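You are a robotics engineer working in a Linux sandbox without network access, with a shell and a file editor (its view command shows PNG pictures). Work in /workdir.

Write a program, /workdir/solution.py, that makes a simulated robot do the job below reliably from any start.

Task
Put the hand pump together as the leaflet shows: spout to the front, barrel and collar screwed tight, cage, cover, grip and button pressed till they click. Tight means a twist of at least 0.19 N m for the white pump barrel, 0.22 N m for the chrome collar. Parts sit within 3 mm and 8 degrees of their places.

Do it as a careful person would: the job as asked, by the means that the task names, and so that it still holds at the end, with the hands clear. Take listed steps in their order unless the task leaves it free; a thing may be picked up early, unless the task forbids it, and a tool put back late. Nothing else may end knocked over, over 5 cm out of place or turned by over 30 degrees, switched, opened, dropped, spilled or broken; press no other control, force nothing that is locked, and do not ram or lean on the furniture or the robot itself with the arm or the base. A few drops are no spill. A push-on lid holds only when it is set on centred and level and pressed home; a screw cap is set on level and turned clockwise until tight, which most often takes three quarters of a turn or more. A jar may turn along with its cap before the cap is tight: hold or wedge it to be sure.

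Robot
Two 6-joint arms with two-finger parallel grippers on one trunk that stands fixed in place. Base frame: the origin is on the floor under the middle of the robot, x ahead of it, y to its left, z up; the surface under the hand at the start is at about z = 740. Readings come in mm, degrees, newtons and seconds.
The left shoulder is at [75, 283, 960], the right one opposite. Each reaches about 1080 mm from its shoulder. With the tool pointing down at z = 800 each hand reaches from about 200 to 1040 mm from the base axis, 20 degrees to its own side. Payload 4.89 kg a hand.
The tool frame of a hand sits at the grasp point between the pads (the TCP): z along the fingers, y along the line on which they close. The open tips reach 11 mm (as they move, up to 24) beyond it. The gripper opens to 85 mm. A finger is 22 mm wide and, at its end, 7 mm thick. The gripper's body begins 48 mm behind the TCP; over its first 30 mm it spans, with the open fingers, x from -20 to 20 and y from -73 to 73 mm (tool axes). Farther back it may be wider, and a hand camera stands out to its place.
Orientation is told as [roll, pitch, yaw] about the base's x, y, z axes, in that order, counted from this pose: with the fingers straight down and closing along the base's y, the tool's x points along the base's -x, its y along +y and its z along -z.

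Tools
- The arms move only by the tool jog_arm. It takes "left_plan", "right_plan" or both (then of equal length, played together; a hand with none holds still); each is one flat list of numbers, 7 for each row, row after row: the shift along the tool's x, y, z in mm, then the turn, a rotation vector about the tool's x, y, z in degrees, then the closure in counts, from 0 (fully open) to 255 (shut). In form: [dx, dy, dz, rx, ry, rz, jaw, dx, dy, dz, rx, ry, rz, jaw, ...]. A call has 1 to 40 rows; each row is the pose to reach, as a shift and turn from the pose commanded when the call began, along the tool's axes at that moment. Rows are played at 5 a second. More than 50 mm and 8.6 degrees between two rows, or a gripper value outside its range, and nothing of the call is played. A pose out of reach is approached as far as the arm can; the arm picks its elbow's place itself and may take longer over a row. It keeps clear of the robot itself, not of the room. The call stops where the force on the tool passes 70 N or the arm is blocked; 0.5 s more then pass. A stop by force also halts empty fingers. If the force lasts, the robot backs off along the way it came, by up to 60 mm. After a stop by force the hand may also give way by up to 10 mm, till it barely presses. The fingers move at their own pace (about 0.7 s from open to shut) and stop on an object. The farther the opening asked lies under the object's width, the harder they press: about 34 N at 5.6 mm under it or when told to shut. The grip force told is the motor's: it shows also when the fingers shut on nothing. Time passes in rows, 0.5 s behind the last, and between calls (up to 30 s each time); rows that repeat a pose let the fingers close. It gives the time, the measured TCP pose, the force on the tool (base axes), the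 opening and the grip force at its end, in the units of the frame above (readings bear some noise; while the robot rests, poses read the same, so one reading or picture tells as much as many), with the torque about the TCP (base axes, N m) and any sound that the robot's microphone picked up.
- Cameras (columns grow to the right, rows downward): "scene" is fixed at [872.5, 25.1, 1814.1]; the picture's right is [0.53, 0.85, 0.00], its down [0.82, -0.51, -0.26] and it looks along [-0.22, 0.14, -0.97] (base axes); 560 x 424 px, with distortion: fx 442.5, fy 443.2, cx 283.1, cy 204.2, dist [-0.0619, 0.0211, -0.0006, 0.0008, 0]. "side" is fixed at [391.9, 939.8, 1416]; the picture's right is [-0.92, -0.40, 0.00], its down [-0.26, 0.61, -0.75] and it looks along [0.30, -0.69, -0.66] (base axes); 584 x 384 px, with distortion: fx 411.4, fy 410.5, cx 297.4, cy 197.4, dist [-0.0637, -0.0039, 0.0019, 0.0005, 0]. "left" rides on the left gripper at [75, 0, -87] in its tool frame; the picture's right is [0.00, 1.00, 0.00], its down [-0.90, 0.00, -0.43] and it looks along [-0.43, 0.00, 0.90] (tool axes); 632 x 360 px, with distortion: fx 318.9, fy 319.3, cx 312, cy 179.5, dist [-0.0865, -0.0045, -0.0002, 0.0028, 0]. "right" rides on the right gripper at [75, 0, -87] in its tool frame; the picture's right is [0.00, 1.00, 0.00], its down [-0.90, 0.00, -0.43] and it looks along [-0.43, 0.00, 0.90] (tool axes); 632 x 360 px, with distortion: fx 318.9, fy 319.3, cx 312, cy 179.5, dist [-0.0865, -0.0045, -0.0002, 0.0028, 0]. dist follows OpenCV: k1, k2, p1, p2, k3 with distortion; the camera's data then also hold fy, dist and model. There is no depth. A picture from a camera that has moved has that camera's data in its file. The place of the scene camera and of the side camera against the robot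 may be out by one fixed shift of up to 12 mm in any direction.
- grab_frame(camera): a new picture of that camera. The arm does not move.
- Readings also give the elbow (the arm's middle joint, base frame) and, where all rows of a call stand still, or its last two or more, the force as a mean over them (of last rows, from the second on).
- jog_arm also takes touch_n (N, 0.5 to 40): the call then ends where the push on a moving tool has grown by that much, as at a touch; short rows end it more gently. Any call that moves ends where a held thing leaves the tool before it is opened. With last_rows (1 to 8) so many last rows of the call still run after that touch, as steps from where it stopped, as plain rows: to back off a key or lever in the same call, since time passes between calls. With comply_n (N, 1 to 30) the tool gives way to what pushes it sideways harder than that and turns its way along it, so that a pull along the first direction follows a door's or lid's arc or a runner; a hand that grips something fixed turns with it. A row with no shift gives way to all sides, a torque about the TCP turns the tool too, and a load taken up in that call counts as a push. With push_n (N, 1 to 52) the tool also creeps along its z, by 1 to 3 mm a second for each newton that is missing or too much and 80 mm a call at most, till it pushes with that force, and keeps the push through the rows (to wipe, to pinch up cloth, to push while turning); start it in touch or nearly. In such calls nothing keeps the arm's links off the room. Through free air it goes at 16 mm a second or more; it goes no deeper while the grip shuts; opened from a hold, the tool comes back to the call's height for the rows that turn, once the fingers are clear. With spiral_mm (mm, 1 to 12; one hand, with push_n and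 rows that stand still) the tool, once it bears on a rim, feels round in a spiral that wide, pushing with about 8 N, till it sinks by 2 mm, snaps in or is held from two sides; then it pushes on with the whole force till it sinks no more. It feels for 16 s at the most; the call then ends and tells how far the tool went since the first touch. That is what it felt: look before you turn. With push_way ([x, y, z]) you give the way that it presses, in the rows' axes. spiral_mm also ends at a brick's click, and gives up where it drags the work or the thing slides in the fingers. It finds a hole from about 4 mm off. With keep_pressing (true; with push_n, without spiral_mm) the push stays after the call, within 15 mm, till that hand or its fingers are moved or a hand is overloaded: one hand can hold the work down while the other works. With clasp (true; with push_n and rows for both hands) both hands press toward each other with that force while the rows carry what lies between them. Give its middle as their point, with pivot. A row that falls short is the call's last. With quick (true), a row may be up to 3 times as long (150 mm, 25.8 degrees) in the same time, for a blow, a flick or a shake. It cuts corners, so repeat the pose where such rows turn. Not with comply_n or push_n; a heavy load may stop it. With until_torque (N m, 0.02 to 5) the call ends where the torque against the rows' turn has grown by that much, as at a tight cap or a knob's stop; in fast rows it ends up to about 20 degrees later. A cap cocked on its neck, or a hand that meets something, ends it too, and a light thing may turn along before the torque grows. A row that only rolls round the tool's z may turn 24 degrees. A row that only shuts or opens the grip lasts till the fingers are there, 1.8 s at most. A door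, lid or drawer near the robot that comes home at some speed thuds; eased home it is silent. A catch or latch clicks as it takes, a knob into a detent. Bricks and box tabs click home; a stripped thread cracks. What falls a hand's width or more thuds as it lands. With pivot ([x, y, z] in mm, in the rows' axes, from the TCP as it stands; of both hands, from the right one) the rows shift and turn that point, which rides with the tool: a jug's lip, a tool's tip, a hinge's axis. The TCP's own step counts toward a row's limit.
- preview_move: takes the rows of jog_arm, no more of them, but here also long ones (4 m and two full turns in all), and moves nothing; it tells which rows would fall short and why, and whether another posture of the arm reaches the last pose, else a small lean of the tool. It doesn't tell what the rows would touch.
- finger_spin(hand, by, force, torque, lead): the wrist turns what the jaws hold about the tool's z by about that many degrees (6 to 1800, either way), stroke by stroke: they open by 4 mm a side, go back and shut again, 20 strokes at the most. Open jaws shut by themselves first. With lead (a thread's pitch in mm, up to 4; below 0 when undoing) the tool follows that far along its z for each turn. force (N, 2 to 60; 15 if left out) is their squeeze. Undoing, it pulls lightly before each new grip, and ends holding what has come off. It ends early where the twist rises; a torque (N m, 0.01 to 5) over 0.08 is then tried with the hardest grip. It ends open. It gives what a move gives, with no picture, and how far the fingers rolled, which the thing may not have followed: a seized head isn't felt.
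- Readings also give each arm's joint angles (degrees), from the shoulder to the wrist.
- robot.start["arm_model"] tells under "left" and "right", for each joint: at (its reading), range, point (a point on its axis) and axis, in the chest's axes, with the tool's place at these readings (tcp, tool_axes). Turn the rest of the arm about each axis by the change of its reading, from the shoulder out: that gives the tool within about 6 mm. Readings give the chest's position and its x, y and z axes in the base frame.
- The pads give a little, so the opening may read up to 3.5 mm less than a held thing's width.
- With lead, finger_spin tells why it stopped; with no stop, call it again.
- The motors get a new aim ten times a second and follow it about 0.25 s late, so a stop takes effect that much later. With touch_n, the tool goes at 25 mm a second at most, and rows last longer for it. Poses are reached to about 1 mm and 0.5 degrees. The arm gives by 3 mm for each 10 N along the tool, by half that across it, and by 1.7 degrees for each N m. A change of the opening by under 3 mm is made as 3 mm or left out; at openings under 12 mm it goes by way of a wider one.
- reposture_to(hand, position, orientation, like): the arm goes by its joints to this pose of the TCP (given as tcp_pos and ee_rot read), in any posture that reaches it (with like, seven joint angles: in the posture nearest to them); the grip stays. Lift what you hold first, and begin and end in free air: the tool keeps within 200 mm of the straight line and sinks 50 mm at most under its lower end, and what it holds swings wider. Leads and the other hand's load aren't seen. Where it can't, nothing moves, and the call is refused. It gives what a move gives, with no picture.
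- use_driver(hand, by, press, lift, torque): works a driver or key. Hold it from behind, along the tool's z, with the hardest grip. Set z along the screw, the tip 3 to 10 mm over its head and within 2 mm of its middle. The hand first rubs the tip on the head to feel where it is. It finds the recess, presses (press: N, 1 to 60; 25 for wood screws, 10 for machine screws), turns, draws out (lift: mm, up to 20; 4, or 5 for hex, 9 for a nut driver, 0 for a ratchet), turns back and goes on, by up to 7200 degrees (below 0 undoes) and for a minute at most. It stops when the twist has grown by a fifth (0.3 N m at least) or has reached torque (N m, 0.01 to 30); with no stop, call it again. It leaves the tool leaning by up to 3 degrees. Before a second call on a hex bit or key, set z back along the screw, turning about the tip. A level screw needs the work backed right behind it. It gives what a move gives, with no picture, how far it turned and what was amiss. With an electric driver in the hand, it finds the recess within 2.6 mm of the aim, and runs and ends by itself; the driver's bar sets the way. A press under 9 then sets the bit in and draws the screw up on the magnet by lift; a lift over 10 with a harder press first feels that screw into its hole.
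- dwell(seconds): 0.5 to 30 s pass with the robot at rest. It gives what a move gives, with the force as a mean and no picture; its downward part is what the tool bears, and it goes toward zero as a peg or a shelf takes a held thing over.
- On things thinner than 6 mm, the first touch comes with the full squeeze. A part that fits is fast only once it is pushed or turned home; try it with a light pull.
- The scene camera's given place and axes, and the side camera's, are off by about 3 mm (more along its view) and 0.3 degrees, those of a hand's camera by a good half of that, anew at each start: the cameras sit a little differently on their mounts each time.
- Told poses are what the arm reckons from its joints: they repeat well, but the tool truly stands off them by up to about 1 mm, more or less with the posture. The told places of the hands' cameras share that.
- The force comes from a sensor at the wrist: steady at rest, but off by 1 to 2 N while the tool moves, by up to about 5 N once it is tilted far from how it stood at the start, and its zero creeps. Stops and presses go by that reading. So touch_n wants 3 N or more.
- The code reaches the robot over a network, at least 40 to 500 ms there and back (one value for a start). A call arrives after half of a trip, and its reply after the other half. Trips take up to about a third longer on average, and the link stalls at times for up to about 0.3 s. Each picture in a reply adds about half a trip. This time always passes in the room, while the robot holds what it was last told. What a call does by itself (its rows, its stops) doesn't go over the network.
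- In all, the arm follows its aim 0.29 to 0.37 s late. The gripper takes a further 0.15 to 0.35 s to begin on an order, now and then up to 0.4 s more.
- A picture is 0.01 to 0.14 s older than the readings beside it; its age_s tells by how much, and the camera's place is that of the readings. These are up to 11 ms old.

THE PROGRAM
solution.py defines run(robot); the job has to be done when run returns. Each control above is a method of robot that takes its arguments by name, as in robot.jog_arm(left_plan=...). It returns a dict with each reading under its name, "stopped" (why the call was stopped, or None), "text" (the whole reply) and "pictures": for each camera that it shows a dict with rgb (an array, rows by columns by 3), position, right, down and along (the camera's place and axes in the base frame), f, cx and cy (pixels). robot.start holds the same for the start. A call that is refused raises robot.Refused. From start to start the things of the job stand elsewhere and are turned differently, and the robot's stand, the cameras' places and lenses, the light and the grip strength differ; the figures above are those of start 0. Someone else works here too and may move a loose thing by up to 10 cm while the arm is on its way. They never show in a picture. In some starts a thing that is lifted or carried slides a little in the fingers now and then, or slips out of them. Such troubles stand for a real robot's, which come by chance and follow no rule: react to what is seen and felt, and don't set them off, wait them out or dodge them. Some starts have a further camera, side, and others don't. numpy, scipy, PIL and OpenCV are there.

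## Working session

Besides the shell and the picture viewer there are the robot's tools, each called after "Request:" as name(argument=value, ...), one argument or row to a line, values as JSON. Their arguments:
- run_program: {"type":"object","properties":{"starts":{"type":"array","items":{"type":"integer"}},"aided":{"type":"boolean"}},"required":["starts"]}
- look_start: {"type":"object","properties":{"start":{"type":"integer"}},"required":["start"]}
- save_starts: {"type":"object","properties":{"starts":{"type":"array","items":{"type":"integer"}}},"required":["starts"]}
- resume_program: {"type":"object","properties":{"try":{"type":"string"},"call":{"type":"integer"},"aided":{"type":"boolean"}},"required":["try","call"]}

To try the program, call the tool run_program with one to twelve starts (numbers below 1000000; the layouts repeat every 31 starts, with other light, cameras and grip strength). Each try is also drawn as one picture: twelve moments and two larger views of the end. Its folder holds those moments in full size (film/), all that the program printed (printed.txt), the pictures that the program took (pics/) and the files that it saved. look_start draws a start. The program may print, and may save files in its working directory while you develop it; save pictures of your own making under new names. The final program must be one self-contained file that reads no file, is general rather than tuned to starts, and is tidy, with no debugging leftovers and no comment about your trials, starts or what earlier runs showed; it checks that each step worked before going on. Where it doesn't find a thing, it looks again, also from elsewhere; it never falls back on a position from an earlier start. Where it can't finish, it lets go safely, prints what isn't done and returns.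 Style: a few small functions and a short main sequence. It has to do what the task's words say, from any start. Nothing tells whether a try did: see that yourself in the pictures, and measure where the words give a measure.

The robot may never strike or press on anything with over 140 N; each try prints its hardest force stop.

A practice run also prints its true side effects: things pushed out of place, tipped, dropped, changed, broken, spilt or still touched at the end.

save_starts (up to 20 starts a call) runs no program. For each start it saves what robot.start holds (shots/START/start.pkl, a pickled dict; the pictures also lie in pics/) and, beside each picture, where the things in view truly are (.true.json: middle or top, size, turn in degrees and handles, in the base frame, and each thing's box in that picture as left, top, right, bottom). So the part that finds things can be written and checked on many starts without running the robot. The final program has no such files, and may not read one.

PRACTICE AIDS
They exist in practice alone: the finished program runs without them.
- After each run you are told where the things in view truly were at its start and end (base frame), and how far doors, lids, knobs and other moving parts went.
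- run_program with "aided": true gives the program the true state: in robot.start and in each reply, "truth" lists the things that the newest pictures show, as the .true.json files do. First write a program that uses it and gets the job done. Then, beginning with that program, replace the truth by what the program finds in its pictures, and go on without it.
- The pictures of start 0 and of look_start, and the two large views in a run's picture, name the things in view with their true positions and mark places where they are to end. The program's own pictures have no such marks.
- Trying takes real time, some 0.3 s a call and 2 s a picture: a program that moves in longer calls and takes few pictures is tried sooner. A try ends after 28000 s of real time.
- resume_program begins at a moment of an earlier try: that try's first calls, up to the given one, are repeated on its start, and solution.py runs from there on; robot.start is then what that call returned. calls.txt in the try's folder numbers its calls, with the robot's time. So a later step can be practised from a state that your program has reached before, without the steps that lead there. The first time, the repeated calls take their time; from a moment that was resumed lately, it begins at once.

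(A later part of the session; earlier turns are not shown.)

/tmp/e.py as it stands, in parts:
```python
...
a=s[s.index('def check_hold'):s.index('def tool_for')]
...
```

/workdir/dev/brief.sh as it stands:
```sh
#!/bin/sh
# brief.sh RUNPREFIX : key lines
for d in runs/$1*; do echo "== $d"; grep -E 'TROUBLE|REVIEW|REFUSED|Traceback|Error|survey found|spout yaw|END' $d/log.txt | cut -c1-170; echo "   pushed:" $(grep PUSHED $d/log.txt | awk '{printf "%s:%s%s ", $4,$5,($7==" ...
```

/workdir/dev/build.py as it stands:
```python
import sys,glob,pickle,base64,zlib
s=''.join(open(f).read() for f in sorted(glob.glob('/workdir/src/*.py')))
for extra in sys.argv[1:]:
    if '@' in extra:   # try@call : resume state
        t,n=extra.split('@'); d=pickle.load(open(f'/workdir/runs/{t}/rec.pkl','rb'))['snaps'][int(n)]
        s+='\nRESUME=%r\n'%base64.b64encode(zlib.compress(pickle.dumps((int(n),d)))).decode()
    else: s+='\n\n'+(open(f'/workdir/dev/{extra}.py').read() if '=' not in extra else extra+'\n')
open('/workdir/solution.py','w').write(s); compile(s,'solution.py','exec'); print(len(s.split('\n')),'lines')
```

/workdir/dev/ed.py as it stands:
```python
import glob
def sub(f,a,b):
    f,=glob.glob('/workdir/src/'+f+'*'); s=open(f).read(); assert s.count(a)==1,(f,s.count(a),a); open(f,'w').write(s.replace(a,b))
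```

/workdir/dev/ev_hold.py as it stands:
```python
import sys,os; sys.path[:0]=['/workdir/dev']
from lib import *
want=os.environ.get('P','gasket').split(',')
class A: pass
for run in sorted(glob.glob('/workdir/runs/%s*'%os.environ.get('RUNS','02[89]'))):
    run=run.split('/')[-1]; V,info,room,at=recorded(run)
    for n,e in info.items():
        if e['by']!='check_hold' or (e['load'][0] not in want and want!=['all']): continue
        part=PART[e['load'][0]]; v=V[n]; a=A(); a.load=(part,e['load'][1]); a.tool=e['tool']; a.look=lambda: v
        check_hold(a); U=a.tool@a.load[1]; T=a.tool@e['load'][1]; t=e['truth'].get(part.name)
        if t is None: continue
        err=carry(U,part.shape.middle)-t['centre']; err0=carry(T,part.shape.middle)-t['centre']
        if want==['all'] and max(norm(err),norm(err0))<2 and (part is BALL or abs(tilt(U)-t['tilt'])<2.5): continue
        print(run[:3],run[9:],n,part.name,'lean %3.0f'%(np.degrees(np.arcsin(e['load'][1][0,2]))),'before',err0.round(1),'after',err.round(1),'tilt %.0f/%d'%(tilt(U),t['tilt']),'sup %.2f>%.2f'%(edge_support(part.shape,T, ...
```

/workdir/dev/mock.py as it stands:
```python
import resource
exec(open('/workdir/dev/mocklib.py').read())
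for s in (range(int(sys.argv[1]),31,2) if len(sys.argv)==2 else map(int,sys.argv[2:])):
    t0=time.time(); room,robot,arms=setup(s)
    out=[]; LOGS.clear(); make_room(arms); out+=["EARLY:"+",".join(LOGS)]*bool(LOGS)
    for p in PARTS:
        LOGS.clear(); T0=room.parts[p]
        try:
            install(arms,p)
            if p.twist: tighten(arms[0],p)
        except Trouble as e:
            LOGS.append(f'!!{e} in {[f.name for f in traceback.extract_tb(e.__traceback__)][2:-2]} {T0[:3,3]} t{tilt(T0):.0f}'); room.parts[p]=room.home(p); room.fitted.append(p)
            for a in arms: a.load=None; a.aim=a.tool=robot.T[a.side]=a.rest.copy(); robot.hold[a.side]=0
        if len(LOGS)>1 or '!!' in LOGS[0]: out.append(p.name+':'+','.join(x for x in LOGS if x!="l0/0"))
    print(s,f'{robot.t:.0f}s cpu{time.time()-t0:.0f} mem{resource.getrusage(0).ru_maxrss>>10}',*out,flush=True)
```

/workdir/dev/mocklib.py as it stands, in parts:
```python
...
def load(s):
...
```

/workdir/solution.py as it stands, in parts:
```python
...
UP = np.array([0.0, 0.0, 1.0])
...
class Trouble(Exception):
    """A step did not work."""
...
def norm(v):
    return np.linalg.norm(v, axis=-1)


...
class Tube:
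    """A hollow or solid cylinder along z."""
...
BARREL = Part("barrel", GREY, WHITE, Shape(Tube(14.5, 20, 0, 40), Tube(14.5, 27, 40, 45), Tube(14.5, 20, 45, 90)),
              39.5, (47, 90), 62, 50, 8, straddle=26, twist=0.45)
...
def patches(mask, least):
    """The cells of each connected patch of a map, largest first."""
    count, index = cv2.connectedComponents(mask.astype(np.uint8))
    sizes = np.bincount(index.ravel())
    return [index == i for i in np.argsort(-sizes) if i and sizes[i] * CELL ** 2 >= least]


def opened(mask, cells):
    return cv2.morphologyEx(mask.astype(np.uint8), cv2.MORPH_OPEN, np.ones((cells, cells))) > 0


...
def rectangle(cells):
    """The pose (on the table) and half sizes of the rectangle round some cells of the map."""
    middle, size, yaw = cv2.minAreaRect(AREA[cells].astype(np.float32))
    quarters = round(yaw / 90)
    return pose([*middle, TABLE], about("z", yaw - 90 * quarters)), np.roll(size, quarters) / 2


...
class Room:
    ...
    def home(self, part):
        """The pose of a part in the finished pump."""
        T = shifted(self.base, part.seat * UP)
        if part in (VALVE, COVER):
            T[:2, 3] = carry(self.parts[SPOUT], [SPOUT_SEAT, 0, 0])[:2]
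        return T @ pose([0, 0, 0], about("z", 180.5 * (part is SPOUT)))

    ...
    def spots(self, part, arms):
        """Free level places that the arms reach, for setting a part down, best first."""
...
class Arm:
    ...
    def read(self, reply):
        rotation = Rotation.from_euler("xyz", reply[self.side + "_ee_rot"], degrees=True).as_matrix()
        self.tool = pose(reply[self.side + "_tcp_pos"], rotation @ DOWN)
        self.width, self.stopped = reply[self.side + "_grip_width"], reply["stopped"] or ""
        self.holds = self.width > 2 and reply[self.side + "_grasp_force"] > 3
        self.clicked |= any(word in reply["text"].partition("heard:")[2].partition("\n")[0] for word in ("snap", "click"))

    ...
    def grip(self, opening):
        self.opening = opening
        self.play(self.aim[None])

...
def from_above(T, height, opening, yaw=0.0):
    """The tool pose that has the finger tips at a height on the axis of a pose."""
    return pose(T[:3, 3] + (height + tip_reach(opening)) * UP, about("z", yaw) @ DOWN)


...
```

```bash
cd /workdir; cp -r src dev/src_038; sh dev/brief.sh 038; for r in 038_start124 038_start126 038_start132; do echo == $r; grep " fin " runs/$r/log.txt | cut -c1-260; done; python3 - <<'E'
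import pickle,glob
for r in sorted(glob.glob('/workdir/runs/038_*')):
    d=pickle.load(open(r+'/rec.pkl','rb'))
    seq=[]
    for v in d['views']:
        t=v['truth']
        if v['by']=='look_at' and 'barrel' in t and 'collar' in t and abs(t['collar']['centre'][2]-884)<2.5:
            x=(t['barrel']['yaw'],t['collar']['yaw'],t['spout']['yaw'])
            if not seq or seq[-1]!=x: seq.append(x)
    print(r[-12:],seq)
E
```

```text
== runs/038_start124
[22 35s] survey found 13
[318 993s] spout yaw -4.6 seat [688.7 232.8 838.4] -94.0
[331 1028s] spout yaw -0.5 seat [688.7 229.2 838.6] -90.0
[346 1100s] spout yaw -2.9 seat [688.7 231.1 839. ] -92.0
[475 1426s] END cpu 105
   pushed: ball:-0.7 cage:-0.5c barrel:-0.2 gasket:-0.8 spout:-0.6 plunger:-0.9 bush:-0.7 seal:-0.8 collar:-0.4 valve:-1.0 cover:-0.7c grip:-0.8c button:-0.8c
== runs/038_start125
[22 31s] survey found 13
[378 1079s] spout yaw -2.3 seat [739.5 181.2 838.9] -91.0
[390 1105s] spout yaw 0.6 seat [739.6 180.  838.6] -89.0
[404 1165s] spout yaw -1.8 seat [739.9 182.  838.7] -91.0
[561 1504s] END cpu 116
   pushed: ball:-0.7 cage:-0.3c barrel:-0.1 gasket:-0.8 spout:-0.7 plunger:-0.9 bush:-0.7 seal:-0.8 collar:-0.1 valve:-0.7 cover:-0.8c grip:-0.7c button:-0.7c
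== runs/038_start126
[22 35s] survey found 13
[345 988s] !! TROUBLE the fingers met something on their way to the collar ['pick']
[388 1162s] spout yaw -2.5 seat [739.2  81.  839.1] -91.0
[401 1196s] spout yaw -0.0 seat [738.7  79.7 838.8] -89.0
[416 1266s] spout yaw 1.3 seat [739.   78.  839.1] -87.0
[587 1671s] END cpu 125
   pushed: ball:0.1 cage:0.5c barrel:1.4 gasket:0.2 spout:0.3 plunger:0.2 bush:0.2 seal:0.3 collar:0.7 valve:-0.1 cover:0.1c grip:0.1c button:-0.1c
== runs/038_start127
[22 28s] survey found 13
[322 879s] spout yaw -0.5 seat [788.7 179.6 838.7] -90.0
[337 943s] spout yaw -2.1 seat [789.2 181.1 839.2] -91.0
[511 1293s] END cpu 107
   pushed: ball:-0.0 cage:0.2c barrel:0.6 gasket:-0.1 spout:0.1 plunger:-0.1 bush:-0.0 seal:-0.1 collar:0.5 valve:-0.1 cover:-0.2c grip:-0.0c button:-0.0c
== runs/038_start131
[22 30s] survey found 13
[323 917s] spout yaw -2.5 seat [689.3  81.2 839. ] -91.0
[336 948s] spout yaw -0.4 seat [689.6  80.  839.1] -90.0
[351 1014s] spout yaw -0.4 seat [689.8  80.  838.8] -90.0
[475 1276s] END cpu 102
   pushed: ball:-0.1 cage:0.2c barrel:0.4 gasket:-0.2 spout:0.0 plunger:-0.1 bush:-0.2 seal:-0.1 collar:0.5 valve:-0.5 cover:-0.3c grip:-0.1c button:-0.2c
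== runs/038_start132
[22 27s] survey found 13
[130 286s] !! TROUBLE the barrel slipped out of the fingers ['pick', 'slide', 'play']
[232 602s] !! TROUBLE the plunger slipped out of the fingers ['seat', 'travel', 'play']
[344 862s] !! TROUBLE the seal slipped out of the fingers ['seat', 'slide', 'play']
[379 1001s] spout yaw -2.3 seat [689.4 230.9 838.8] -92.0
[392 1032s] spout yaw 0.2 seat [688.6 229.4 838.9] -89.0
[406 1092s] spout yaw 0.8 seat [688.8 228.7 839. ] -88.0
[559 1426s] END cpu 127
   pushed: ball:0.2 cage:0.3c barrel:0.7 gasket:0.1 spout:0.1 plunger:0.1 bush:0.1 seal:0.0 collar:0.8 valve:-0.1 cover:-0.1c grip:-0.0c button:0.2c
== runs/038_start133
[22 31s] survey found 13
[326 868s] !! TROUBLE the seal slipped out of the fingers ['seat', 'feel', 'slide', 'play']
[368 1022s] spout yaw -2.3 seat [738.8 180.8 838.9] -91.0
[381 1053s] spout yaw -0.5 seat [738.7 179.1 838.7] -90.0
[396 1121s] spout yaw 0.1 seat [739.  178.5 838.9] -89.0
[533 1427s] END cpu 113
   pushed: ball:-0.3 cage:-0.0c barrel:0.4 gasket:-0.2 spout:-0.1 plunger:-0.4 bush:-0.2 seal:-0.4 collar:0.2 valve:-0.6 cover:-0.4c grip:-0.2c button:-0.2c
== runs/038_start137
[22 31s] survey found 13
[338 973s] spout yaw -1.6 seat [739.4 180.1 838.8] -91.0
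[350 999s] spout yaw -0.3 seat [738.7 179.9 838.7] -89.0
[365 1065s] spout yaw -1.7 seat [738.9 181.3 839.1] -91.0
[516 1422s] END cpu 115
   pushed: ball:-0.3 cage:0.1c barrel:0.6 gasket:-0.4 spout:-0.3 plunger:-0.3 bush:-0.0 seal:-0.1 collar:0.5 valve:-0.1 cover:-0.6c grip:-0.4c button:-0.4c
== 038_start124
[134 422s]      . fin l 0 {'by': 980, 'force': 30, 'torque': 0.45, 'lead': 2} [743.7 230.7 875.8] [ -0.5  -0.8 -79.5] F [-1.  -0.2  0.1] w 58.5 0.0  fingers rolled: 980.0
[142 458s]      . fin l 0 {'by': 720, 'force': 30, 'torque': 0.45, 'lead': 2} [743.7 229.5 874.3] [ -0.1  -0.2 -71.6] F [-0.5 -0.4  0.3] w 59.5 0.1 the twist at the wrist rose to the torque asked for fingers rolled: 109.0
[146 480s]      . fin l 0 {'by': 720, 'force': 30, 'torque': 0.45, 'lead': 2} [743.4 230.1 874.6] [ 0.  -0.1 -6.7] F [ 0.1 -0.4  0.6] w 58.8 0.2 the twist at the wrist rose to the torque asked for fingers rolled: 0.0
[307 967s]      . fin l 0 {'by': 980, 'force': 30, 'torque': 0.45, 'lead': 2} [743.5 230.2 904.1] [  0.1  -0.3 -79.4] F [ 0.  -0.8 -0.5] w 70.0 0.0  fingers rolled: 980.0
[334 1057s]      . fin l 0 {'by': 720, 'force': 30, 'torque': 0.45, 'lead': 2} [743.8 229.6 902.1] [ -0.1   0.1 -87.3] F [ 0.1 -0.4 -0.4] w 70.8 0.0 the twist at the wrist rose to the torque asked for fingers rolled: 110.0
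[338 1081s]      . fin l 0 {'by': 720, 'force': 30, 'torque': 0.45, 'lead': 2} [743.5 230.1 902.3] [  0.    0.  -15.7] F [ 0.  -0.1 -0.3] w 70.8 0.1 the twist at the wrist rose to the torque asked for fingers rolled: 13.0
== 038_start126
[135 401s]      . fin l 0 {'by': 980, 'force': 30, 'torque': 0.45, 'lead': 2} [793.1  79.6 879.5] [  -0.4   -0.4 -170. ] F [-0.3  0.5 -0.5] w 58.0 0.1  fingers rolled: 890.0
[144 451s]      . fin l 0 {'by': 720, 'force': 30, 'torque': 0.45, 'lead': 2} [794.3  80.  873.8] [ -0.1  -0.2 -30.5] F [-0.1  0.4 -0.4] w 58.7 0.1 the twist at the wrist rose to the torque asked for fingers rolled: 194.0
[148 472s]      . fin l 0 {'by': 720, 'force': 30, 'torque': 0.45, 'lead': 2} [794.4  79.9 874.6] [ 0.  -0.1 -1.3] F [-0.6  0.5 -0.5] w 58.0 0.1 the twist at the wrist rose to the torque asked for fingers rolled: 0.0
[377 1137s]      . fin l 0 {'by': 980, 'force': 30, 'torque': 0.45, 'lead': 2} [794.3  78.8 903.7] [ -2.8   1.1 -79.7] F [-0.2  1.  -0.2] w 70.9 0.0  fingers rolled: 980.0
[404 1226s]      . fin l 0 {'by': 720, 'force': 30, 'torque': 0.45, 'lead': 2} [794.1  79.6 901.6] [  0.    0.  -63.9] F [-0.4  0.5 -0.1] w 70.9 0.0 the twist at the wrist rose to the torque asked for fingers rolled: 103.0
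[408 1248s]      . fin l 0 {'by': 720, 'force': 30, 'torque': 0.45, 'lead': 2} [794.2  79.7 902.6] [  0.   0. -11.] F [0.2 1.  0.2] w 69.5 0.0 the twist at the wrist rose to the torque asked for fingers rolled: 0.0
== 038_start132
[150 394s]      . fin l 0 {'by': 980, 'force': 30, 'torque': 0.45, 'lead': 2} [744.1 229.9 876.7] [ -0.2  -0.1 -80. ] F [ 0.5 -0.1  0.2] w 58.0 0.0  fingers rolled: 980.0
[158 426s]      . fin l 0 {'by': 720, 'force': 30, 'torque': 0.45, 'lead': 2} [744.4 229.3 874.5] [ -0.1   0.3 -73.9] F [0.8 0.7 0.1] w 60.1 0.2 the twist at the wrist rose to the torque asked for fingers rolled: 107.0
[162 447s]      . fin l 0 {'by': 720, 'force': 30, 'torque': 0.45, 'lead': 2} [744.6 229.8 874.6] [-0.1  0.1 -0.9] F [0.6 0.4 0.1] w 58.4 0.1 the twist at the wrist rose to the torque asked for fingers rolled: 0.0
[368 980s]      . fin l 0 {'by': 980, 'force': 30, 'torque': 0.45, 'lead': 2} [743.9 229.7 905.1] [  0.7   0.5 -80.8] F [0.8 0.5 0.1] w 70.3 0.0  fingers rolled: 980.0
[395 1060s]      . fin l 0 {'by': 720, 'force': 30, 'torque': 0.45, 'lead': 2} [744.  229.9 902.2] [  0.1   0.2 -78.5] F [ 1.1  0.3 -0.2] w 71.2 0.1 the twist at the wrist rose to the torque asked for fingers rolled: 107.0
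[399 1082s]      . fin l 0 {'by': 720, 'force': 30, 'torque': 0.45, 'lead': 2} [744.  229.9 902.7] [ 0.  -0.1 -6.6] F [ 0.9  0.5 -0.3] w 69.5 0.1 the twist at the wrist rose to the torque asked for fingers rolled: 0.0
038_start124 [(174.0, 31.0, -94.0), (174.0, 31.0, -90.0), (173.0, -90.0, -92.0)]
038_start125 [(-84.0, 20.0, -91.0), (-84.0, 20.0, -89.0), (-86.0, -103.0, -91.0)]
038_start126 [(-105.0, 55.0, -91.0), (-105.0, 55.0, -89.0), (-103.0, -56.0, -87.0)]
038_start127 [(-100.0, 15.0, -90.0), (-102.0, -114.0, -91.0)]
038_start131 [(-80.0, -139.0, -91.0), (-80.0, -139.0, -90.0), (-80.0, 97.0, -90.0)]
038_start132 [(17.0, 30.0, -92.0), (17.0, 30.0, -89.0), (18.0, -81.0, -88.0), (18.0, -82.0, -88.0)]
038_start133 [(-106.0, 28.0, -91.0), (-106.0, 28.0, -90.0), (-105.0, -90.0, -89.0)]
038_start137 [(-66.0, 29.0, -91.0), (-66.0, 29.0, -89.0), (-67.0, -90.0, -91.0)]
```

```bash
cd /workdir; python3 - <<'E'
import sys; sys.path.insert(0,'dev')
from ed import sub
sub('h_','''    """Turns a part that is screwed most of the way down until the twist is reached, and again with a new grip."""
    grasp = from_above(arm.room.home(part), part.tips, part.width)
    for _ in range(2):
''','''    """Turns a part until its twist is reached; the barrel, which has to bear the collar's twist, once more with a new grip."""
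    grasp = from_above(arm.room.home(part), part.tips, part.width)
    for _ in range(2 if part is BARREL else 1):
''')
sub('d_','''    return rectangle(patches(opened(top, 9), 1e4)[0])
''','''    tops = patches(opened(top, 9), 1e4)
    if not tops:
        raise Trouble("the table is not in sight")
    return rectangle(tops[0])
''')
sub('h_','''        spots = arm.room.spots(part, [arm])
        places,''','''        spots = arm.room.spots(part, [arm])
        if not len(spots):
            raise Trouble(f"there is no free place for the {part.name}")
        places,''')
E
python3 dev/build.py; python3 - <<'E'
import ast,re,collections
s=open('/workdir/solution.py').read(); t=ast.parse(s)
words=collections.Counter(re.findall(r'[A-Za-z_]\w*',s))
defs=set()
for n in ast.walk(t):
    if isinstance(n,(ast.FunctionDef,ast.ClassDef)): defs.add(n.name)
    if isinstance(n,ast.Name) and isinstance(n.ctx,ast.Store): defs.add(n.id)
    if isinstance(n,ast.Attribute) and isinstance(n.ctx,ast.Store): defs.add(n.attr)
print('once only:',[d for d in defs if words[d]==1])
for f in ast.walk(t):
    if isinstance(f,ast.FunctionDef):
        loads={n.id for n in ast.walk(f) if isinstance(n,ast.Name) and isinstance(n.ctx,ast.Load)}
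        st={n.id for n in ast.walk(f) if isinstance(n,ast.Name) and isinstance(n.ctx,ast.Store)}|{a.arg for a in f.args.args}
        u=st-loads-{'_','self'}
        if u: print(f.name,u)
print(max(map(len,s.split('\n'))), sum(len(l)>135 for l in s.split('\n')))
print(sorted([(f.end_lineno-f.lineno+1,f.name) for f in ast.walk(t) if isinstance(f,ast.FunctionDef)])[-12:])
E
grep -n "print(\|open(" solution.py
```

```text
1654 lines
once only: ['__post_init__']
patches {'count'}
outline {'joints'}
outline {'eye', 'joints'}
151 5
[(16, 'recover'), (17, 'press'), (17, 'seat'), (18, 'likeness'), (19, 'calibrate'), (20, 'install'), (21, 'find_base'), (21, 'run'), (22, 'matches'), (22, 'route'), (23, 'pick'), (32, 'plan')]
1625:            print(trouble)
1648:        print("The pump is put together.")
1650:        print(f"Stopped: {trouble}. Not done:", ", ".join(part.name for part in PARTS if part not in room.fitted))
```

View /workdir/runs/038_start132/film.png

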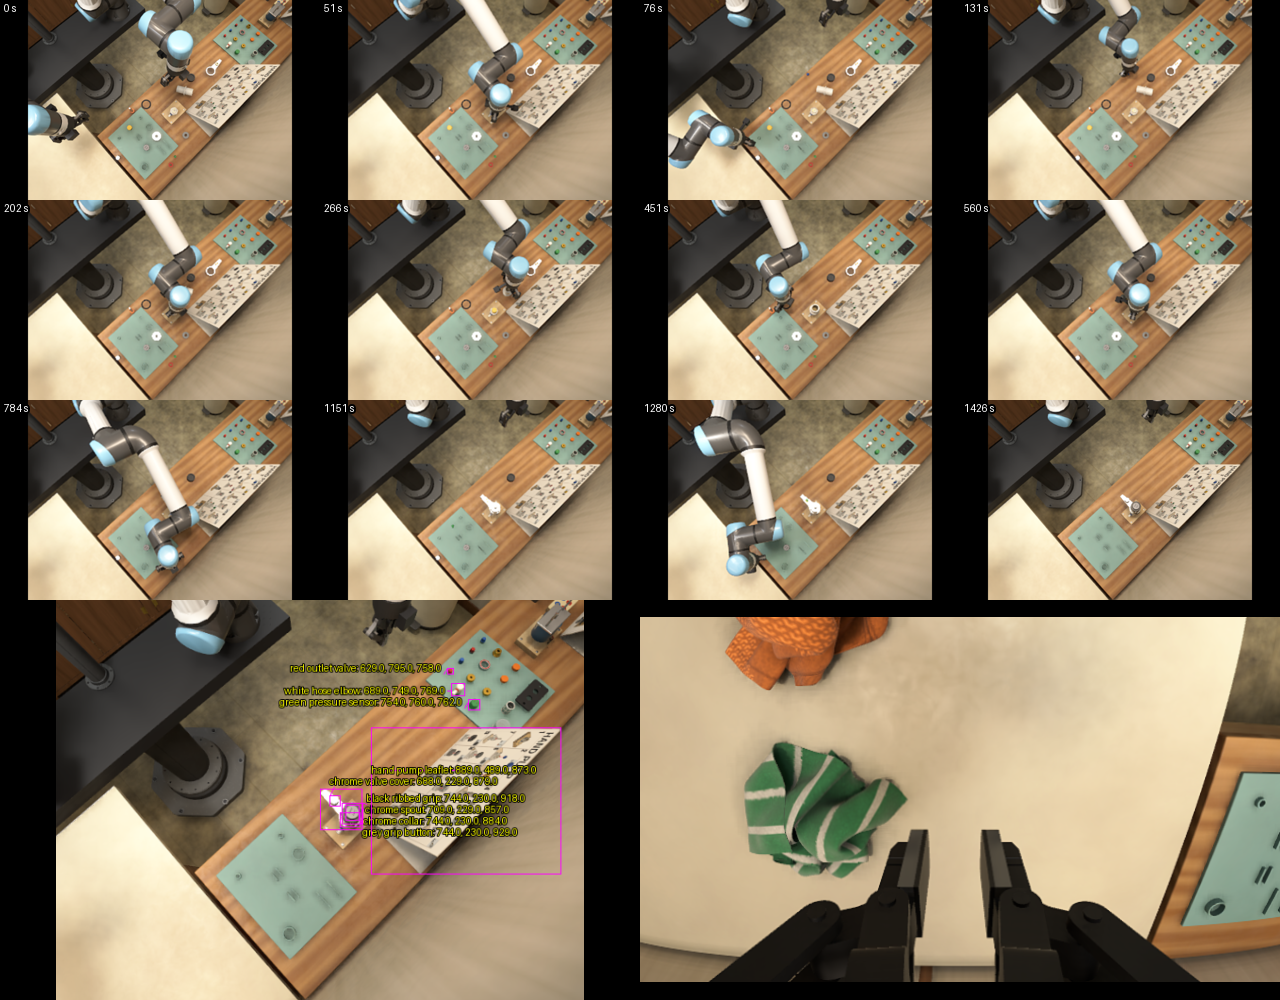

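```bash
cd /workdir; python3 - <<'E'
import sys; sys.path.insert(0,'dev')
from ed import sub
sub('d_','    count, index = cv2.connectedComponents(mask.astype(np.uint8))\n','    index = cv2.connectedComponents(mask.astype(np.uint8))[1]\n')
E
awk 'length>135 {print FILENAME": "FNR": "$0}' src/*.py
```

```text
src/a_shapes.py: 125:                 lines.append((self.origin + np.c_[0 * z + self.outer * np.cos(a), 0 * z + self.outer * np.sin(a), z], np.outer(0 * z + 1, UP)))
src/b_models.py: 48: COLLAR = Part("collar", GREY, CHROME, Shape(Tube(20.5, 24, 0, 28), Tube(6.8, 24, 28, 34)), 48, (0, 34), 14, 127, 8.5, straddle=20, twist=0.45)
src/b_models.py: 50: COVER = Part("cover", GREY, CHROME, Shape(Tube(9, 11.9, 0, 19), Tube(0, 11.8, 19, 21.6), Tube(0, 10.5, 21.6, 23)), 24, (0, 23), 9, 127, 7, clicks=True)
src/b_models.py: 79:     link = [(19.5, 1, 39), (19.5, 12, 39), (14, 29, 46), (14, 31, 55), (19.5, 31, 90), (19.5, 7 - width / 2, 90), (14, 68 - width / 2, 97)]
src/f_arm.py: 178:         marks = np.r_[0:8:2.5, 10:length:step] if touch else np.r_[0, 0:length:min(15 if self.load else 30, 7 * length / (norm(way[3:]) + 0.1))]
```

```bash
cd /workdir; python3 - <<'E'
import sys; sys.path.insert(0,'dev')
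from ed import sub
sub('a_','''                lines.append((self.origin + np.c_[0 * z + self.outer * np.cos(a), 0 * z + self.outer * np.sin(a), z], np.outer(0 * z + 1, UP)))
''','''                foot = self.origin + self.outer * np.array([np.cos(a), np.sin(a), 0])
                lines.append((foot + np.outer(z, UP), np.tile(UP, (len(z), 1))))
''')
sub('b_','Tube(6.8, 24, 28, 34)), 48,','Tube(6.8, 24, 28, 34)),\n              48,')
sub('b_','Tube(0, 10.5, 21.6, 23)), 24,','Tube(0, 10.5, 21.6, 23)),\n             24,')
sub('b_','(19.5, 31, 90), (19.5, 7','(19.5, 31, 90),\n            (19.5, 7')
sub('f_','''        marks = np.r_[0:8:2.5, 10:length:step] if touch else np.r_[0, 0:length:min(15 if self.load else 30, 7 * length / (norm(way[3:]) + 0.1))]
''','''        stride = min(15 if self.load else 30, 7 * length / (norm(way[3:]) + 0.1))
        marks = np.r_[0:8:2.5, 10:length:step] if touch else np.r_[0, 0:length:stride]
''')
E
timeout 500 python3 dev/mock.py 0 13 2>&1 | tail -6; P=gasket RUNS='038_start12[45]' python3 dev/ev_hold.py; python3 dev/build.py; cp solution.py dev/final_039.py; cp -r src dev/src_039; md5sum solution.py
```

```text
13 1209s cpu37 mem165 gasket:r20/20,l20/20 plunger:l8/8 bush:l15/15 valve:r38/38 cover:r1/90,l45/45
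038 124 162 gasket lean  20 before [-5.4  0.1  0.9] after [ 0.2  0.5 -0. ] tilt 6/9 sup 0.08>0.78
038 124 181 gasket lean -20 before [ 2.6 -1.  -0.1] after [-0.8 -0.7 -0.5] tilt 5/6 sup 0.17>0.52
038 125 180 gasket lean -20 before [ 6.  -0.2  2.7] after [0.2 0.2 1. ] tilt 7/14 sup 0.28>0.45
1659 lines
34107cf0b9d0b7e8cb47d9c633cf6c6c  solution.py
```

Request:
run_program(
  starts=[1000,1003,1006,1009,1012,1015,1018,1021],
  aided=false,
)

```text
start 1000: the program ran to its end; ended at 1444 s after 539 calls; force stops 0; side effects: none; picture: runs/039_start1000/film.png
truly, at the start (base frame, mm): blue valve ball middle [562.0, 364.0, 748.0], turned 91.0 degrees; black gasket middle [603.0, 150.0, 742.0], turned -16.0 degrees; chrome spout middle [723.0, 587.0, 758.0], turned -176.0 degrees; green outlet valve middle [920.0, 67.0, 749.0], turned -168.0 degrees; orange plunger middle [578.0, 67.0, 789.0], turned 22.0 degrees; grey guide bush middle [880.0, 187.0, 748.0], turned -36.0 degrees; red rod seal middle [934.0, 20.0, 742.0], turned -71.0 degrees; yellow ball cage middle [639.0, -5.0, 759.0], turned -90.0 degrees; white pump barrel middle [702.0, 359.0, 767.0], turned -151.0 degrees; chrome valve cover middle [713.0, -156.0, 751.0], turned -166.0 degrees; chrome collar middle [774.0, 70.0, 765.0], turned -90.0 degrees; black ribbed grip middle [671.0, 445.0, 750.0], turned -86.0 degrees; grey grip button middle [779.0, -10.0, 763.0], turned -90.0 degrees; small draining board middle [744.0, -5.0, 750.0], turned -90.0 degrees; hand pump leaflet middle [889.0, 489.0, 873.0], turned -91.0 degrees
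truly, at the end (base frame, mm): blue valve ball middle [744.0, 230.0, 809.0], turned 85.0 degrees; black gasket middle [744.0, 231.0, 837.0], turned -10.0 degrees; chrome spout middle [709.0, 230.0, 857.0], turned -91.0 degrees; orange plunger middle [744.0, 230.0, 871.0], turned 43.0 degrees; grey guide bush middle [744.0, 230.0, 881.0], turned -83.0 degrees; red rod seal middle [744.0, 229.0, 892.0], turned -76.0 degrees; yellow ball cage middle [744.0, 230.0, 811.0], turned -65.0 degrees; white pump barrel middle [744.0, 230.0, 835.0], turned 54.0 degrees; chrome valve cover middle [688.0, 231.0, 879.0], turned -136.0 degrees; chrome collar middle [744.0, 230.0, 884.0], turned -93.0 degrees; black ribbed grip middle [744.0, 230.0, 918.0], turned -98.0 degrees; grey grip button middle [744.0, 230.0, 929.0], turned -69.0 degrees; white hose elbow middle [689.0, 749.0, 769.0], turned -90.0 degrees; red outlet valve middle [629.0, 795.0, 758.0], turned -90.0 degrees; hand pump leaflet middle [889.0, 489.0, 873.0], turned -91.0 degrees; green pressure sensor middle [754.0, 760.0, 762.0], turned -90.0 degrees
the fingers did not get the bush
The pump is put together.

start 1003: the program ran to its end; ended at 1413 s after 554 calls; force stops 0; side effects: none; picture: runs/039_start1003/film.png
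truly, at the start (base frame, mm): blue valve ball middle [916.0, 128.0, 748.0], turned 121.0 degrees; black gasket middle [945.0, -159.0, 748.0], turned -103.0 degrees; chrome spout middle [719.0, 432.0, 758.0], turned -114.0 degrees; green outlet valve middle [728.0, -91.0, 757.0], turned 72.0 degrees; orange plunger middle [924.0, -79.0, 797.0], turned 174.0 degrees; grey guide bush middle [678.0, 121.0, 748.0], turned 109.0 degrees; red rod seal middle [967.0, 58.0, 742.0], turned -32.0 degrees; yellow ball cage middle [679.0, -114.0, 759.0], turned -90.0 degrees; white pump barrel middle [756.0, 268.0, 767.0], turned -132.0 degrees; chrome valve cover middle [766.0, -160.0, 759.0], turned 94.0 degrees; chrome collar middle [814.0, -38.0, 765.0], turned -90.0 degrees; black ribbed grip middle [650.0, 303.0, 750.0], turned -90.0 degrees; grey grip button middle [819.0, -118.0, 763.0], turned -90.0 degrees
truly, at the end (base frame, mm): black gasket middle [793.0, 129.0, 837.0], turned -134.0 degrees; chrome spout middle [760.0, 130.0, 857.0], turned -89.0 degrees; green outlet valve middle [738.0, 129.0, 876.0], turned 106.0 degrees; orange plunger middle [795.0, 130.0, 871.0], turned -165.0 degrees; grey guide bush middle [794.0, 130.0, 881.0], turned 117.0 degrees; red rod seal middle [794.0, 130.0, 892.0], turned -5.0 degrees; yellow ball cage middle [794.0, 130.0, 811.0], turned -57.0 degrees; white pump barrel middle [794.0, 130.0, 835.0], turned 44.0 degrees; chrome valve cover middle [738.0, 129.0, 879.0], turned 119.0 degrees; chrome collar middle [794.0, 130.0, 884.0], turned -88.0 degrees; black ribbed grip middle [795.0, 130.0, 918.0], turned -90.0 degrees; grey grip button middle [795.0, 130.0, 929.0], turned -61.0 degrees; red outlet valve middle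 [679.0, 695.0, 758.0], turned -90.0 degrees; white hose elbow middle [739.0, 649.0, 769.0], turned -90.0 degrees; brass thumb nut middle [739.0, 725.0, 755.0], turned -90.0 degrees; green pressure sensor middle [804.0, 660.0, 762.0], turned -90.0 degrees
The pump is put together.

start 1006: the program ran to its end; ended at 1480 s after 541 calls; force stops 0; side effects: none; picture: runs/039_start1006/film.png
truly, at the start (base frame, mm): blue valve ball middle [713.0, 216.0, 748.0], turned 96.0 degrees; black gasket middle [868.0, -74.0, 750.0], turned 15.0 degrees; chrome spout middle [790.0, 589.0, 758.0], turned 85.0 degrees; green outlet valve middle [673.0, 131.0, 749.0], turned 54.0 degrees; orange plunger middle [1046.0, 129.0, 789.0], turned -133.0 degrees; grey guide bush middle [934.0, 20.0, 756.0], turned 16.0 degrees; red rod seal middle [1007.0, 262.0, 742.0], turned -40.0 degrees; yellow ball cage middle [739.0, 45.0, 759.0], turned -90.0 degrees; white pump barrel middle [813.0, 481.0, 767.0], turned -146.0 degrees; chrome valve cover middle [801.0, -93.0, 755.0], turned 94.0 degrees; chrome collar middle [874.0, 120.0, 765.0], turned -90.0 degrees; black ribbed grip middle [713.0, 450.0, 750.0], turned -105.0 degrees; grey grip button middle [879.0, 40.0, 763.0], turned -90.0 degrees; hand pump leaflet middle [988.0, 520.0, 873.0], turned -90.0 degrees; small draining board middle [844.0, 45.0, 750.0], turned -90.0 degrees
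truly, at the end (base frame, mm): blue valve ball middle [844.0, 280.0, 809.0], turned 96.0 degrees; black gasket middle [843.0, 281.0, 837.0], turned 43.0 degrees; chrome spout middle [810.0, 280.0, 857.0], turned -91.0 degrees; green outlet valve middle [789.0, 280.0, 876.0], turned 72.0 degrees; orange plunger middle [844.0, 280.0, 871.0], turned -123.0 degrees; grey guide bush middle [844.0, 280.0, 881.0], turned 27.0 degrees; red rod seal middle [844.0, 280.0, 892.0], turned -165.0 degrees; yellow ball cage middle [844.0, 280.0, 811.0], turned -72.0 degrees; white pump barrel middle [844.0, 280.0, 835.0], turned 73.0 degrees; chrome valve cover middle [788.0, 281.0, 879.0], turned 127.0 degrees; chrome collar middle [844.0, 280.0, 884.0], turned -97.0 degrees; black ribbed grip middle [844.0, 280.0, 918.0], turned -127.0 degrees; grey grip button middle [844.0, 280.0, 929.0], turned -74.0 degrees
the gasket slipped out of the fingers
the seal slipped out of the fingers
The pump is put together.

start 1009: the program ran to its end; ended at 1402 s after 537 calls; force stops 0; side effects: none; picture: runs/039_start1009/film.png
truly, at the start (base frame, mm): blue valve ball middle [678.0, -111.0, 756.0], turned -20.0 degrees; black gasket middle [628.0, 111.0, 742.0], turned -164.0 degrees; chrome spout middle [670.0, 552.0, 758.0], turned 14.0 degrees; green outlet valve middle [962.0, -87.0, 757.0], turned 62.0 degrees; orange plunger middle [593.0, 15.0, 789.0], turned 171.0 degrees; grey guide bush middle [773.0, -197.0, 748.0], turned -131.0 degrees; red rod seal middle [908.0, -163.0, 747.0], turned -115.0 degrees; yellow ball cage middle [711.0, -9.0, 759.0], turned -142.0 degrees; white pump barrel middle [652.0, 292.0, 767.0], turned -171.0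 degrees; chrome valve cover middle [787.0, -103.0, 759.0], turned -92.0 degrees; chrome collar middle [857.0, 50.0, 765.0], turned -92.0 degrees; black ribbed grip middle [668.0, 385.0, 750.0], turned -129.0 degrees; grey grip button middle [859.0, -30.0, 763.0], turned -92.0 degrees; hand pump leaflet middle [888.0, 420.0, 873.0], turned -90.0 degrees; small draining board middle [824.0, -24.0, 750.0], turned -92.0 degrees
truly, at the end (base frame, mm): blue valve ball middle [744.0, 180.0, 809.0], turned 6.0 degrees; black gasket middle [745.0, 181.0, 837.0], turned -166.0 degrees; chrome spout middle [709.0, 181.0, 857.0], turned -91.0 degrees; green outlet valve middle [688.0, 181.0, 876.0], turned 93.0 degrees; orange plunger middle [744.0, 179.0, 871.0], turned -163.0 degrees; grey guide bush middle [744.0, 180.0, 881.0], turned -82.0 degrees; yellow ball cage middle [744.0, 180.0, 811.0], turned -121.0 degrees; white pump barrel middle [744.0, 180.0, 835.0], turned 43.0 degrees; chrome valve cover middle [688.0, 181.0, 879.0], turned -65.0 degrees; chrome collar middle [744.0, 180.0, 884.0], turned -88.0 degrees; black ribbed grip middle [744.0, 179.0, 918.0], turned -141.0 degrees; grey grip button middle [744.0, 179.0, 929.0], turned -95.0 degrees; white hose elbow middle [689.0, 699.0, 769.0], turned -90.0 degrees; red outlet valve middle [629.0, 745.0, 758.0], turned -90.0 degrees; green pressure sensor middle [754.0, 710.0, 762.0], turned -90.0 degrees; brass thumb nut middle [689.0, 775.0, 755.0], turned -90.0 degrees
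the fingers met something on their way to the bush
The pump is put together.

start 1012: the program ran to its end; ended at 1216 s after 472 calls; force stops 0; side effects: none; picture: runs/039_start1012/film.png
truly, at the start (base frame, mm): blue valve ball middle [565.0, 11.0, 748.0], turned -116.0 degrees; black gasket middle [840.0, 252.0, 742.0], turned 166.0 degrees; chrome spout middle [667.0, 640.0, 758.0], turned -102.0 degrees; green outlet valve middle [578.0, 73.0, 749.0], turned -64.0 degrees; orange plunger middle [657.0, -105.0, 789.0], turned 170.0 degrees; grey guide bush middle [901.0, 49.0, 753.0], turned -19.0 degrees; red rod seal middle [665.0, 214.0, 742.0], turned 25.0 degrees; yellow ball cage middle [639.0, 45.0, 759.0], turned -90.0 degrees; white pump barrel middle [677.0, 429.0, 785.0], turned -81.0 degrees; chrome valve cover middle [730.0, -101.0, 752.0], turned 1.0 degrees; chrome collar middle [774.0, 120.0, 765.0], turned -90.0 degrees; black ribbed grip middle [633.0, 520.0, 750.0], turned 76.0 degrees; grey grip button middle [779.0, 40.0, 763.0], turned -90.0 degrees; hand pump leaflet middle [887.0, 521.0, 873.0], turned -88.0 degrees; small draining board middle [744.0, 45.0, 750.0], turned -90.0 degrees
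truly, at the end (base frame, mm): blue valve ball middle [744.0, 280.0, 809.0], turned -89.0 degrees; black gasket middle [744.0, 281.0, 837.0], turned -124.0 degrees; chrome spout middle [710.0, 280.0, 857.0], turned -91.0 degrees; green outlet valve middle [688.0, 280.0, 876.0], turned -54.0 degrees; orange plunger middle [744.0, 280.0, 871.0], turned -155.0 degrees; grey guide bush middle [744.0, 280.0, 881.0], turned -32.0 degrees; red rod seal middle [744.0, 280.0, 892.0], turned 12.0 degrees; yellow ball cage middle [744.0, 280.0, 811.0], turned -76.0 degrees; white pump barrel middle [744.0, 280.0, 835.0], turned -99.0 degrees; chrome valve cover middle [688.0, 281.0, 879.0], turned 138.0 degrees; chrome collar middle [744.0, 280.0, 884.0], turned -94.0 degrees; black ribbed grip middle [744.0, 280.0, 918.0], turned 48.0 degrees; grey grip button middle [744.0, 280.0, 929.0], turned -79.0 degrees; white hose elbow middle [689.0, 799.0, 769.0], turned -90.0 degrees; hand pump leaflet middle [887.0, 521.0, 873.0], turned -88.0 degrees; red outlet valve middle [629.0, 845.0, 758.0], turned -90.0 degrees
The pump is put together.

start 1015: the program ran to its end; ended at 1178 s after 464 calls; force stops 0; side effects: none; picture: runs/039_start1015/film.png
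truly, at the start (base frame, mm): blue valve ball middle [604.0, 410.0, 748.0], turned 90.0 degrees; black gasket middle [935.0, -2.0, 742.0], turned 82.0 degrees; chrome spout middle [689.0, 607.0, 758.0], turned -94.0 degrees; green outlet valve middle [781.0, -44.0, 757.0], turned -126.0 degrees; orange plunger middle [856.0, 268.0, 789.0], turned 107.0 degrees; grey guide bush middle [942.0, 175.0, 748.0], turned -77.0 degrees; red rod seal middle [631.0, -84.0, 750.0], turned -95.0 degrees; yellow ball cage middle [613.0, 38.0, 759.0], turned -90.0 degrees; white pump barrel middle [717.0, 468.0, 785.0], turned -87.0 degrees; chrome valve cover middle [696.0, -65.0, 759.0], turned -133.0 degrees; chrome collar middle [748.0, 113.0, 765.0], turned -90.0 degrees; black ribbed grip middle [605.0, 489.0, 750.0], turned -75.0 degrees; grey grip button middle [731.0, 26.0, 761.0], turned 38.0 degrees; small draining board middle [718.0, 38.0, 750.0], turned -90.0 degrees
truly, at the end (base frame, mm): blue valve ball middle [744.0, 280.0, 809.0], turned 72.0 degrees; black gasket middle [745.0, 281.0, 837.0], turned 87.0 degrees; chrome spout middle [709.0, 282.0, 857.0], turned -93.0 degrees; orange plunger middle [745.0, 280.0, 871.0], turned 102.0 degrees; grey guide bush middle [744.0, 280.0, 881.0], turned -78.0 degrees; red rod seal middle [745.0, 280.0, 892.0], turned -75.0 degrees; yellow ball cage middle [744.0, 280.0, 811.0], turned -72.0 degrees; white pump barrel middle [744.0, 280.0, 835.0], turned -126.0 degrees; chrome valve cover middle [688.0, 283.0, 879.0], turned -107.0 degrees; chrome collar middle [744.0, 280.0, 884.0], turned -91.0 degrees; black ribbed grip middle [745.0, 280.0, 918.0], turned -98.0 degrees; grey grip button middle [745.0,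 280.0, 929.0], turned 61.0 degrees; white hose elbow middle [689.0, 799.0, 769.0], turned -90.0 degrees; hand pump leaflet middle [890.0, 528.0, 873.0], turned -91.0 degrees; red outlet valve middle [629.0, 845.0, 758.0], turned -90.0 degrees
the barrel slipped out of the fingers
the fingers did not get the seal
The pump is put together.

start 1018: the program ran to its end; ended at 1411 s after 514 calls; force stops 0; side effects: none; picture: runs/039_start1018/film.png
truly, at the start (base frame, mm): blue valve ball middle [678.0, 291.0, 748.0], turned 70.0 degrees; black gasket middle [962.0, 99.0, 747.0], turned -26.0 degrees; chrome spout middle [764.0, 549.0, 758.0], turned -93.0 degrees; green outlet valve middle [752.0, 156.0, 757.0], turned 123.0 degrees; orange plunger middle [715.0, 235.0, 789.0], turned 85.0 degrees; grey guide bush middle [753.0, -107.0, 748.0], turned 176.0 degrees; red rod seal middle [839.0, 184.0, 742.0], turned 15.0 degrees; yellow ball cage middle [689.0, 45.0, 759.0], turned -90.0 degrees; white pump barrel middle [774.0, 434.0, 767.0], turned -134.0 degrees; chrome valve cover middle [759.0, -35.0, 759.0], turned -90.0 degrees; chrome collar middle [824.0, 120.0, 765.0], turned -90.0 degrees; black ribbed grip middle [673.0, 412.0, 750.0], turned 148.0 degrees; grey grip button middle [812.0, 21.0, 760.0], turned -113.0 degrees; small draining board middle [794.0, 45.0, 750.0], turned -90.0 degrees; hand pump leaflet middle [947.0, 543.0, 873.0], turned -90.0 degrees
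truly, at the end (base frame, mm): blue valve ball middle [794.0, 280.0, 809.0], turned 67.0 degrees; black gasket middle [794.0, 281.0, 837.0], turned -42.0 degrees; chrome spout middle [760.0, 281.0, 857.0], turned -93.0 degrees; orange plunger middle [795.0, 280.0, 871.0], turned 92.0 degrees; grey guide bush middle [794.0, 280.0, 881.0], turned -160.0 degrees; red rod seal middle [795.0, 280.0, 892.0], turned -78.0 degrees; yellow ball cage middle [794.0, 280.0, 811.0], turned -69.0 degrees; white pump barrel middle [794.0, 280.0, 835.0], turned 51.0 degrees; chrome valve cover middle [738.0, 282.0, 879.0], turned -79.0 degrees; chrome collar middle [794.0, 280.0, 884.0], turned -104.0 degrees; black ribbed grip middle [795.0, 280.0, 918.0], turned 135.0 degrees; grey grip button middle [795.0, 280.0, 929.0], turned -19.0 degrees; white hose elbow middle [739.0, 799.0, 769.0], turned -90.0 degrees
The pump is put together.

start 1021: the program ran to its end; ended at 1601 s after 640 calls; force stops 0; side effects: none; picture: runs/039_start1021/film.png
truly, at the start (base frame, mm): blue valve ball middle [673.0, 143.0, 748.0], turned -21.0 degrees; black gasket middle [973.0, -175.0, 747.0], turned 102.0 degrees; chrome spout middle [760.0, 413.0, 758.0], turned -95.0 degrees; green outlet valve middle [964.0, 19.0, 757.0], turned -122.0 degrees; orange plunger middle [940.0, -70.0, 797.0], turned -72.0 degrees; grey guide bush middle [909.0, 109.0, 748.0], turned -159.0 degrees; red rod seal middle [733.0, -217.0, 747.0], turned 71.0 degrees; yellow ball cage middle [706.0, -81.0, 759.0], turned -93.0 degrees; white pump barrel middle [780.0, 249.0, 767.0], turned 140.0 degrees; chrome valve cover middle [780.0, -141.0, 759.0], turned -156.0 degrees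; chrome collar middle [862.0, -31.0, 765.0], turned -108.0 degrees; black ribbed grip middle [654.0, 311.0, 750.0], turned 109.0 degrees; grey grip button middle [867.0, -97.0, 761.0], turned -151.0 degrees; hand pump leaflet middle [938.0, 370.0, 873.0], turned -90.0 degrees
truly, at the end (base frame, mm): blue valve ball middle [794.0, 130.0, 809.0], turned -9.0 degrees; black gasket middle [794.0, 131.0, 837.0], turned 71.0 degrees; chrome spout middle [760.0, 131.0, 857.0], turned -90.0 degrees; green outlet valve middle [739.0, 131.0, 876.0], turned 142.0 degrees; orange plunger middle [794.0, 130.0, 871.0], turned -58.0 degrees; grey guide bush middle [794.0, 130.0, 881.0], turned -91.0 degrees; red rod seal middle [794.0, 130.0, 892.0], turned -138.0 degrees; white pump barrel middle [794.0, 130.0, 835.0], turned 162.0 degrees; chrome valve cover middle [738.0, 131.0, 879.0], turned -129.0 degrees; chrome collar middle [794.0, 130.0, 884.0], turned -116.0 degrees; black ribbed grip middle [794.0, 130.0, 918.0], turned 112.0 degrees; grey grip button middle [794.0, 130.0, 929.0], turned -161.0 degrees; red outlet valve middle [679.0, 695.0, 758.0], turned -90.0 degrees; white hose elbow middle [739.0, 649.0, 769.0], turned -90.0 degrees; blue inlet valve middle [679.0, 750.0, 758.0], turned -90.0 degrees; brass thumb nut middle [739.0, 725.0, 755.0], turned -90.0 degrees
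the gasket slipped out of the fingers
the valve slipped out of the fingers
the fingers met something on their way to the valve
The pump is put together.
```

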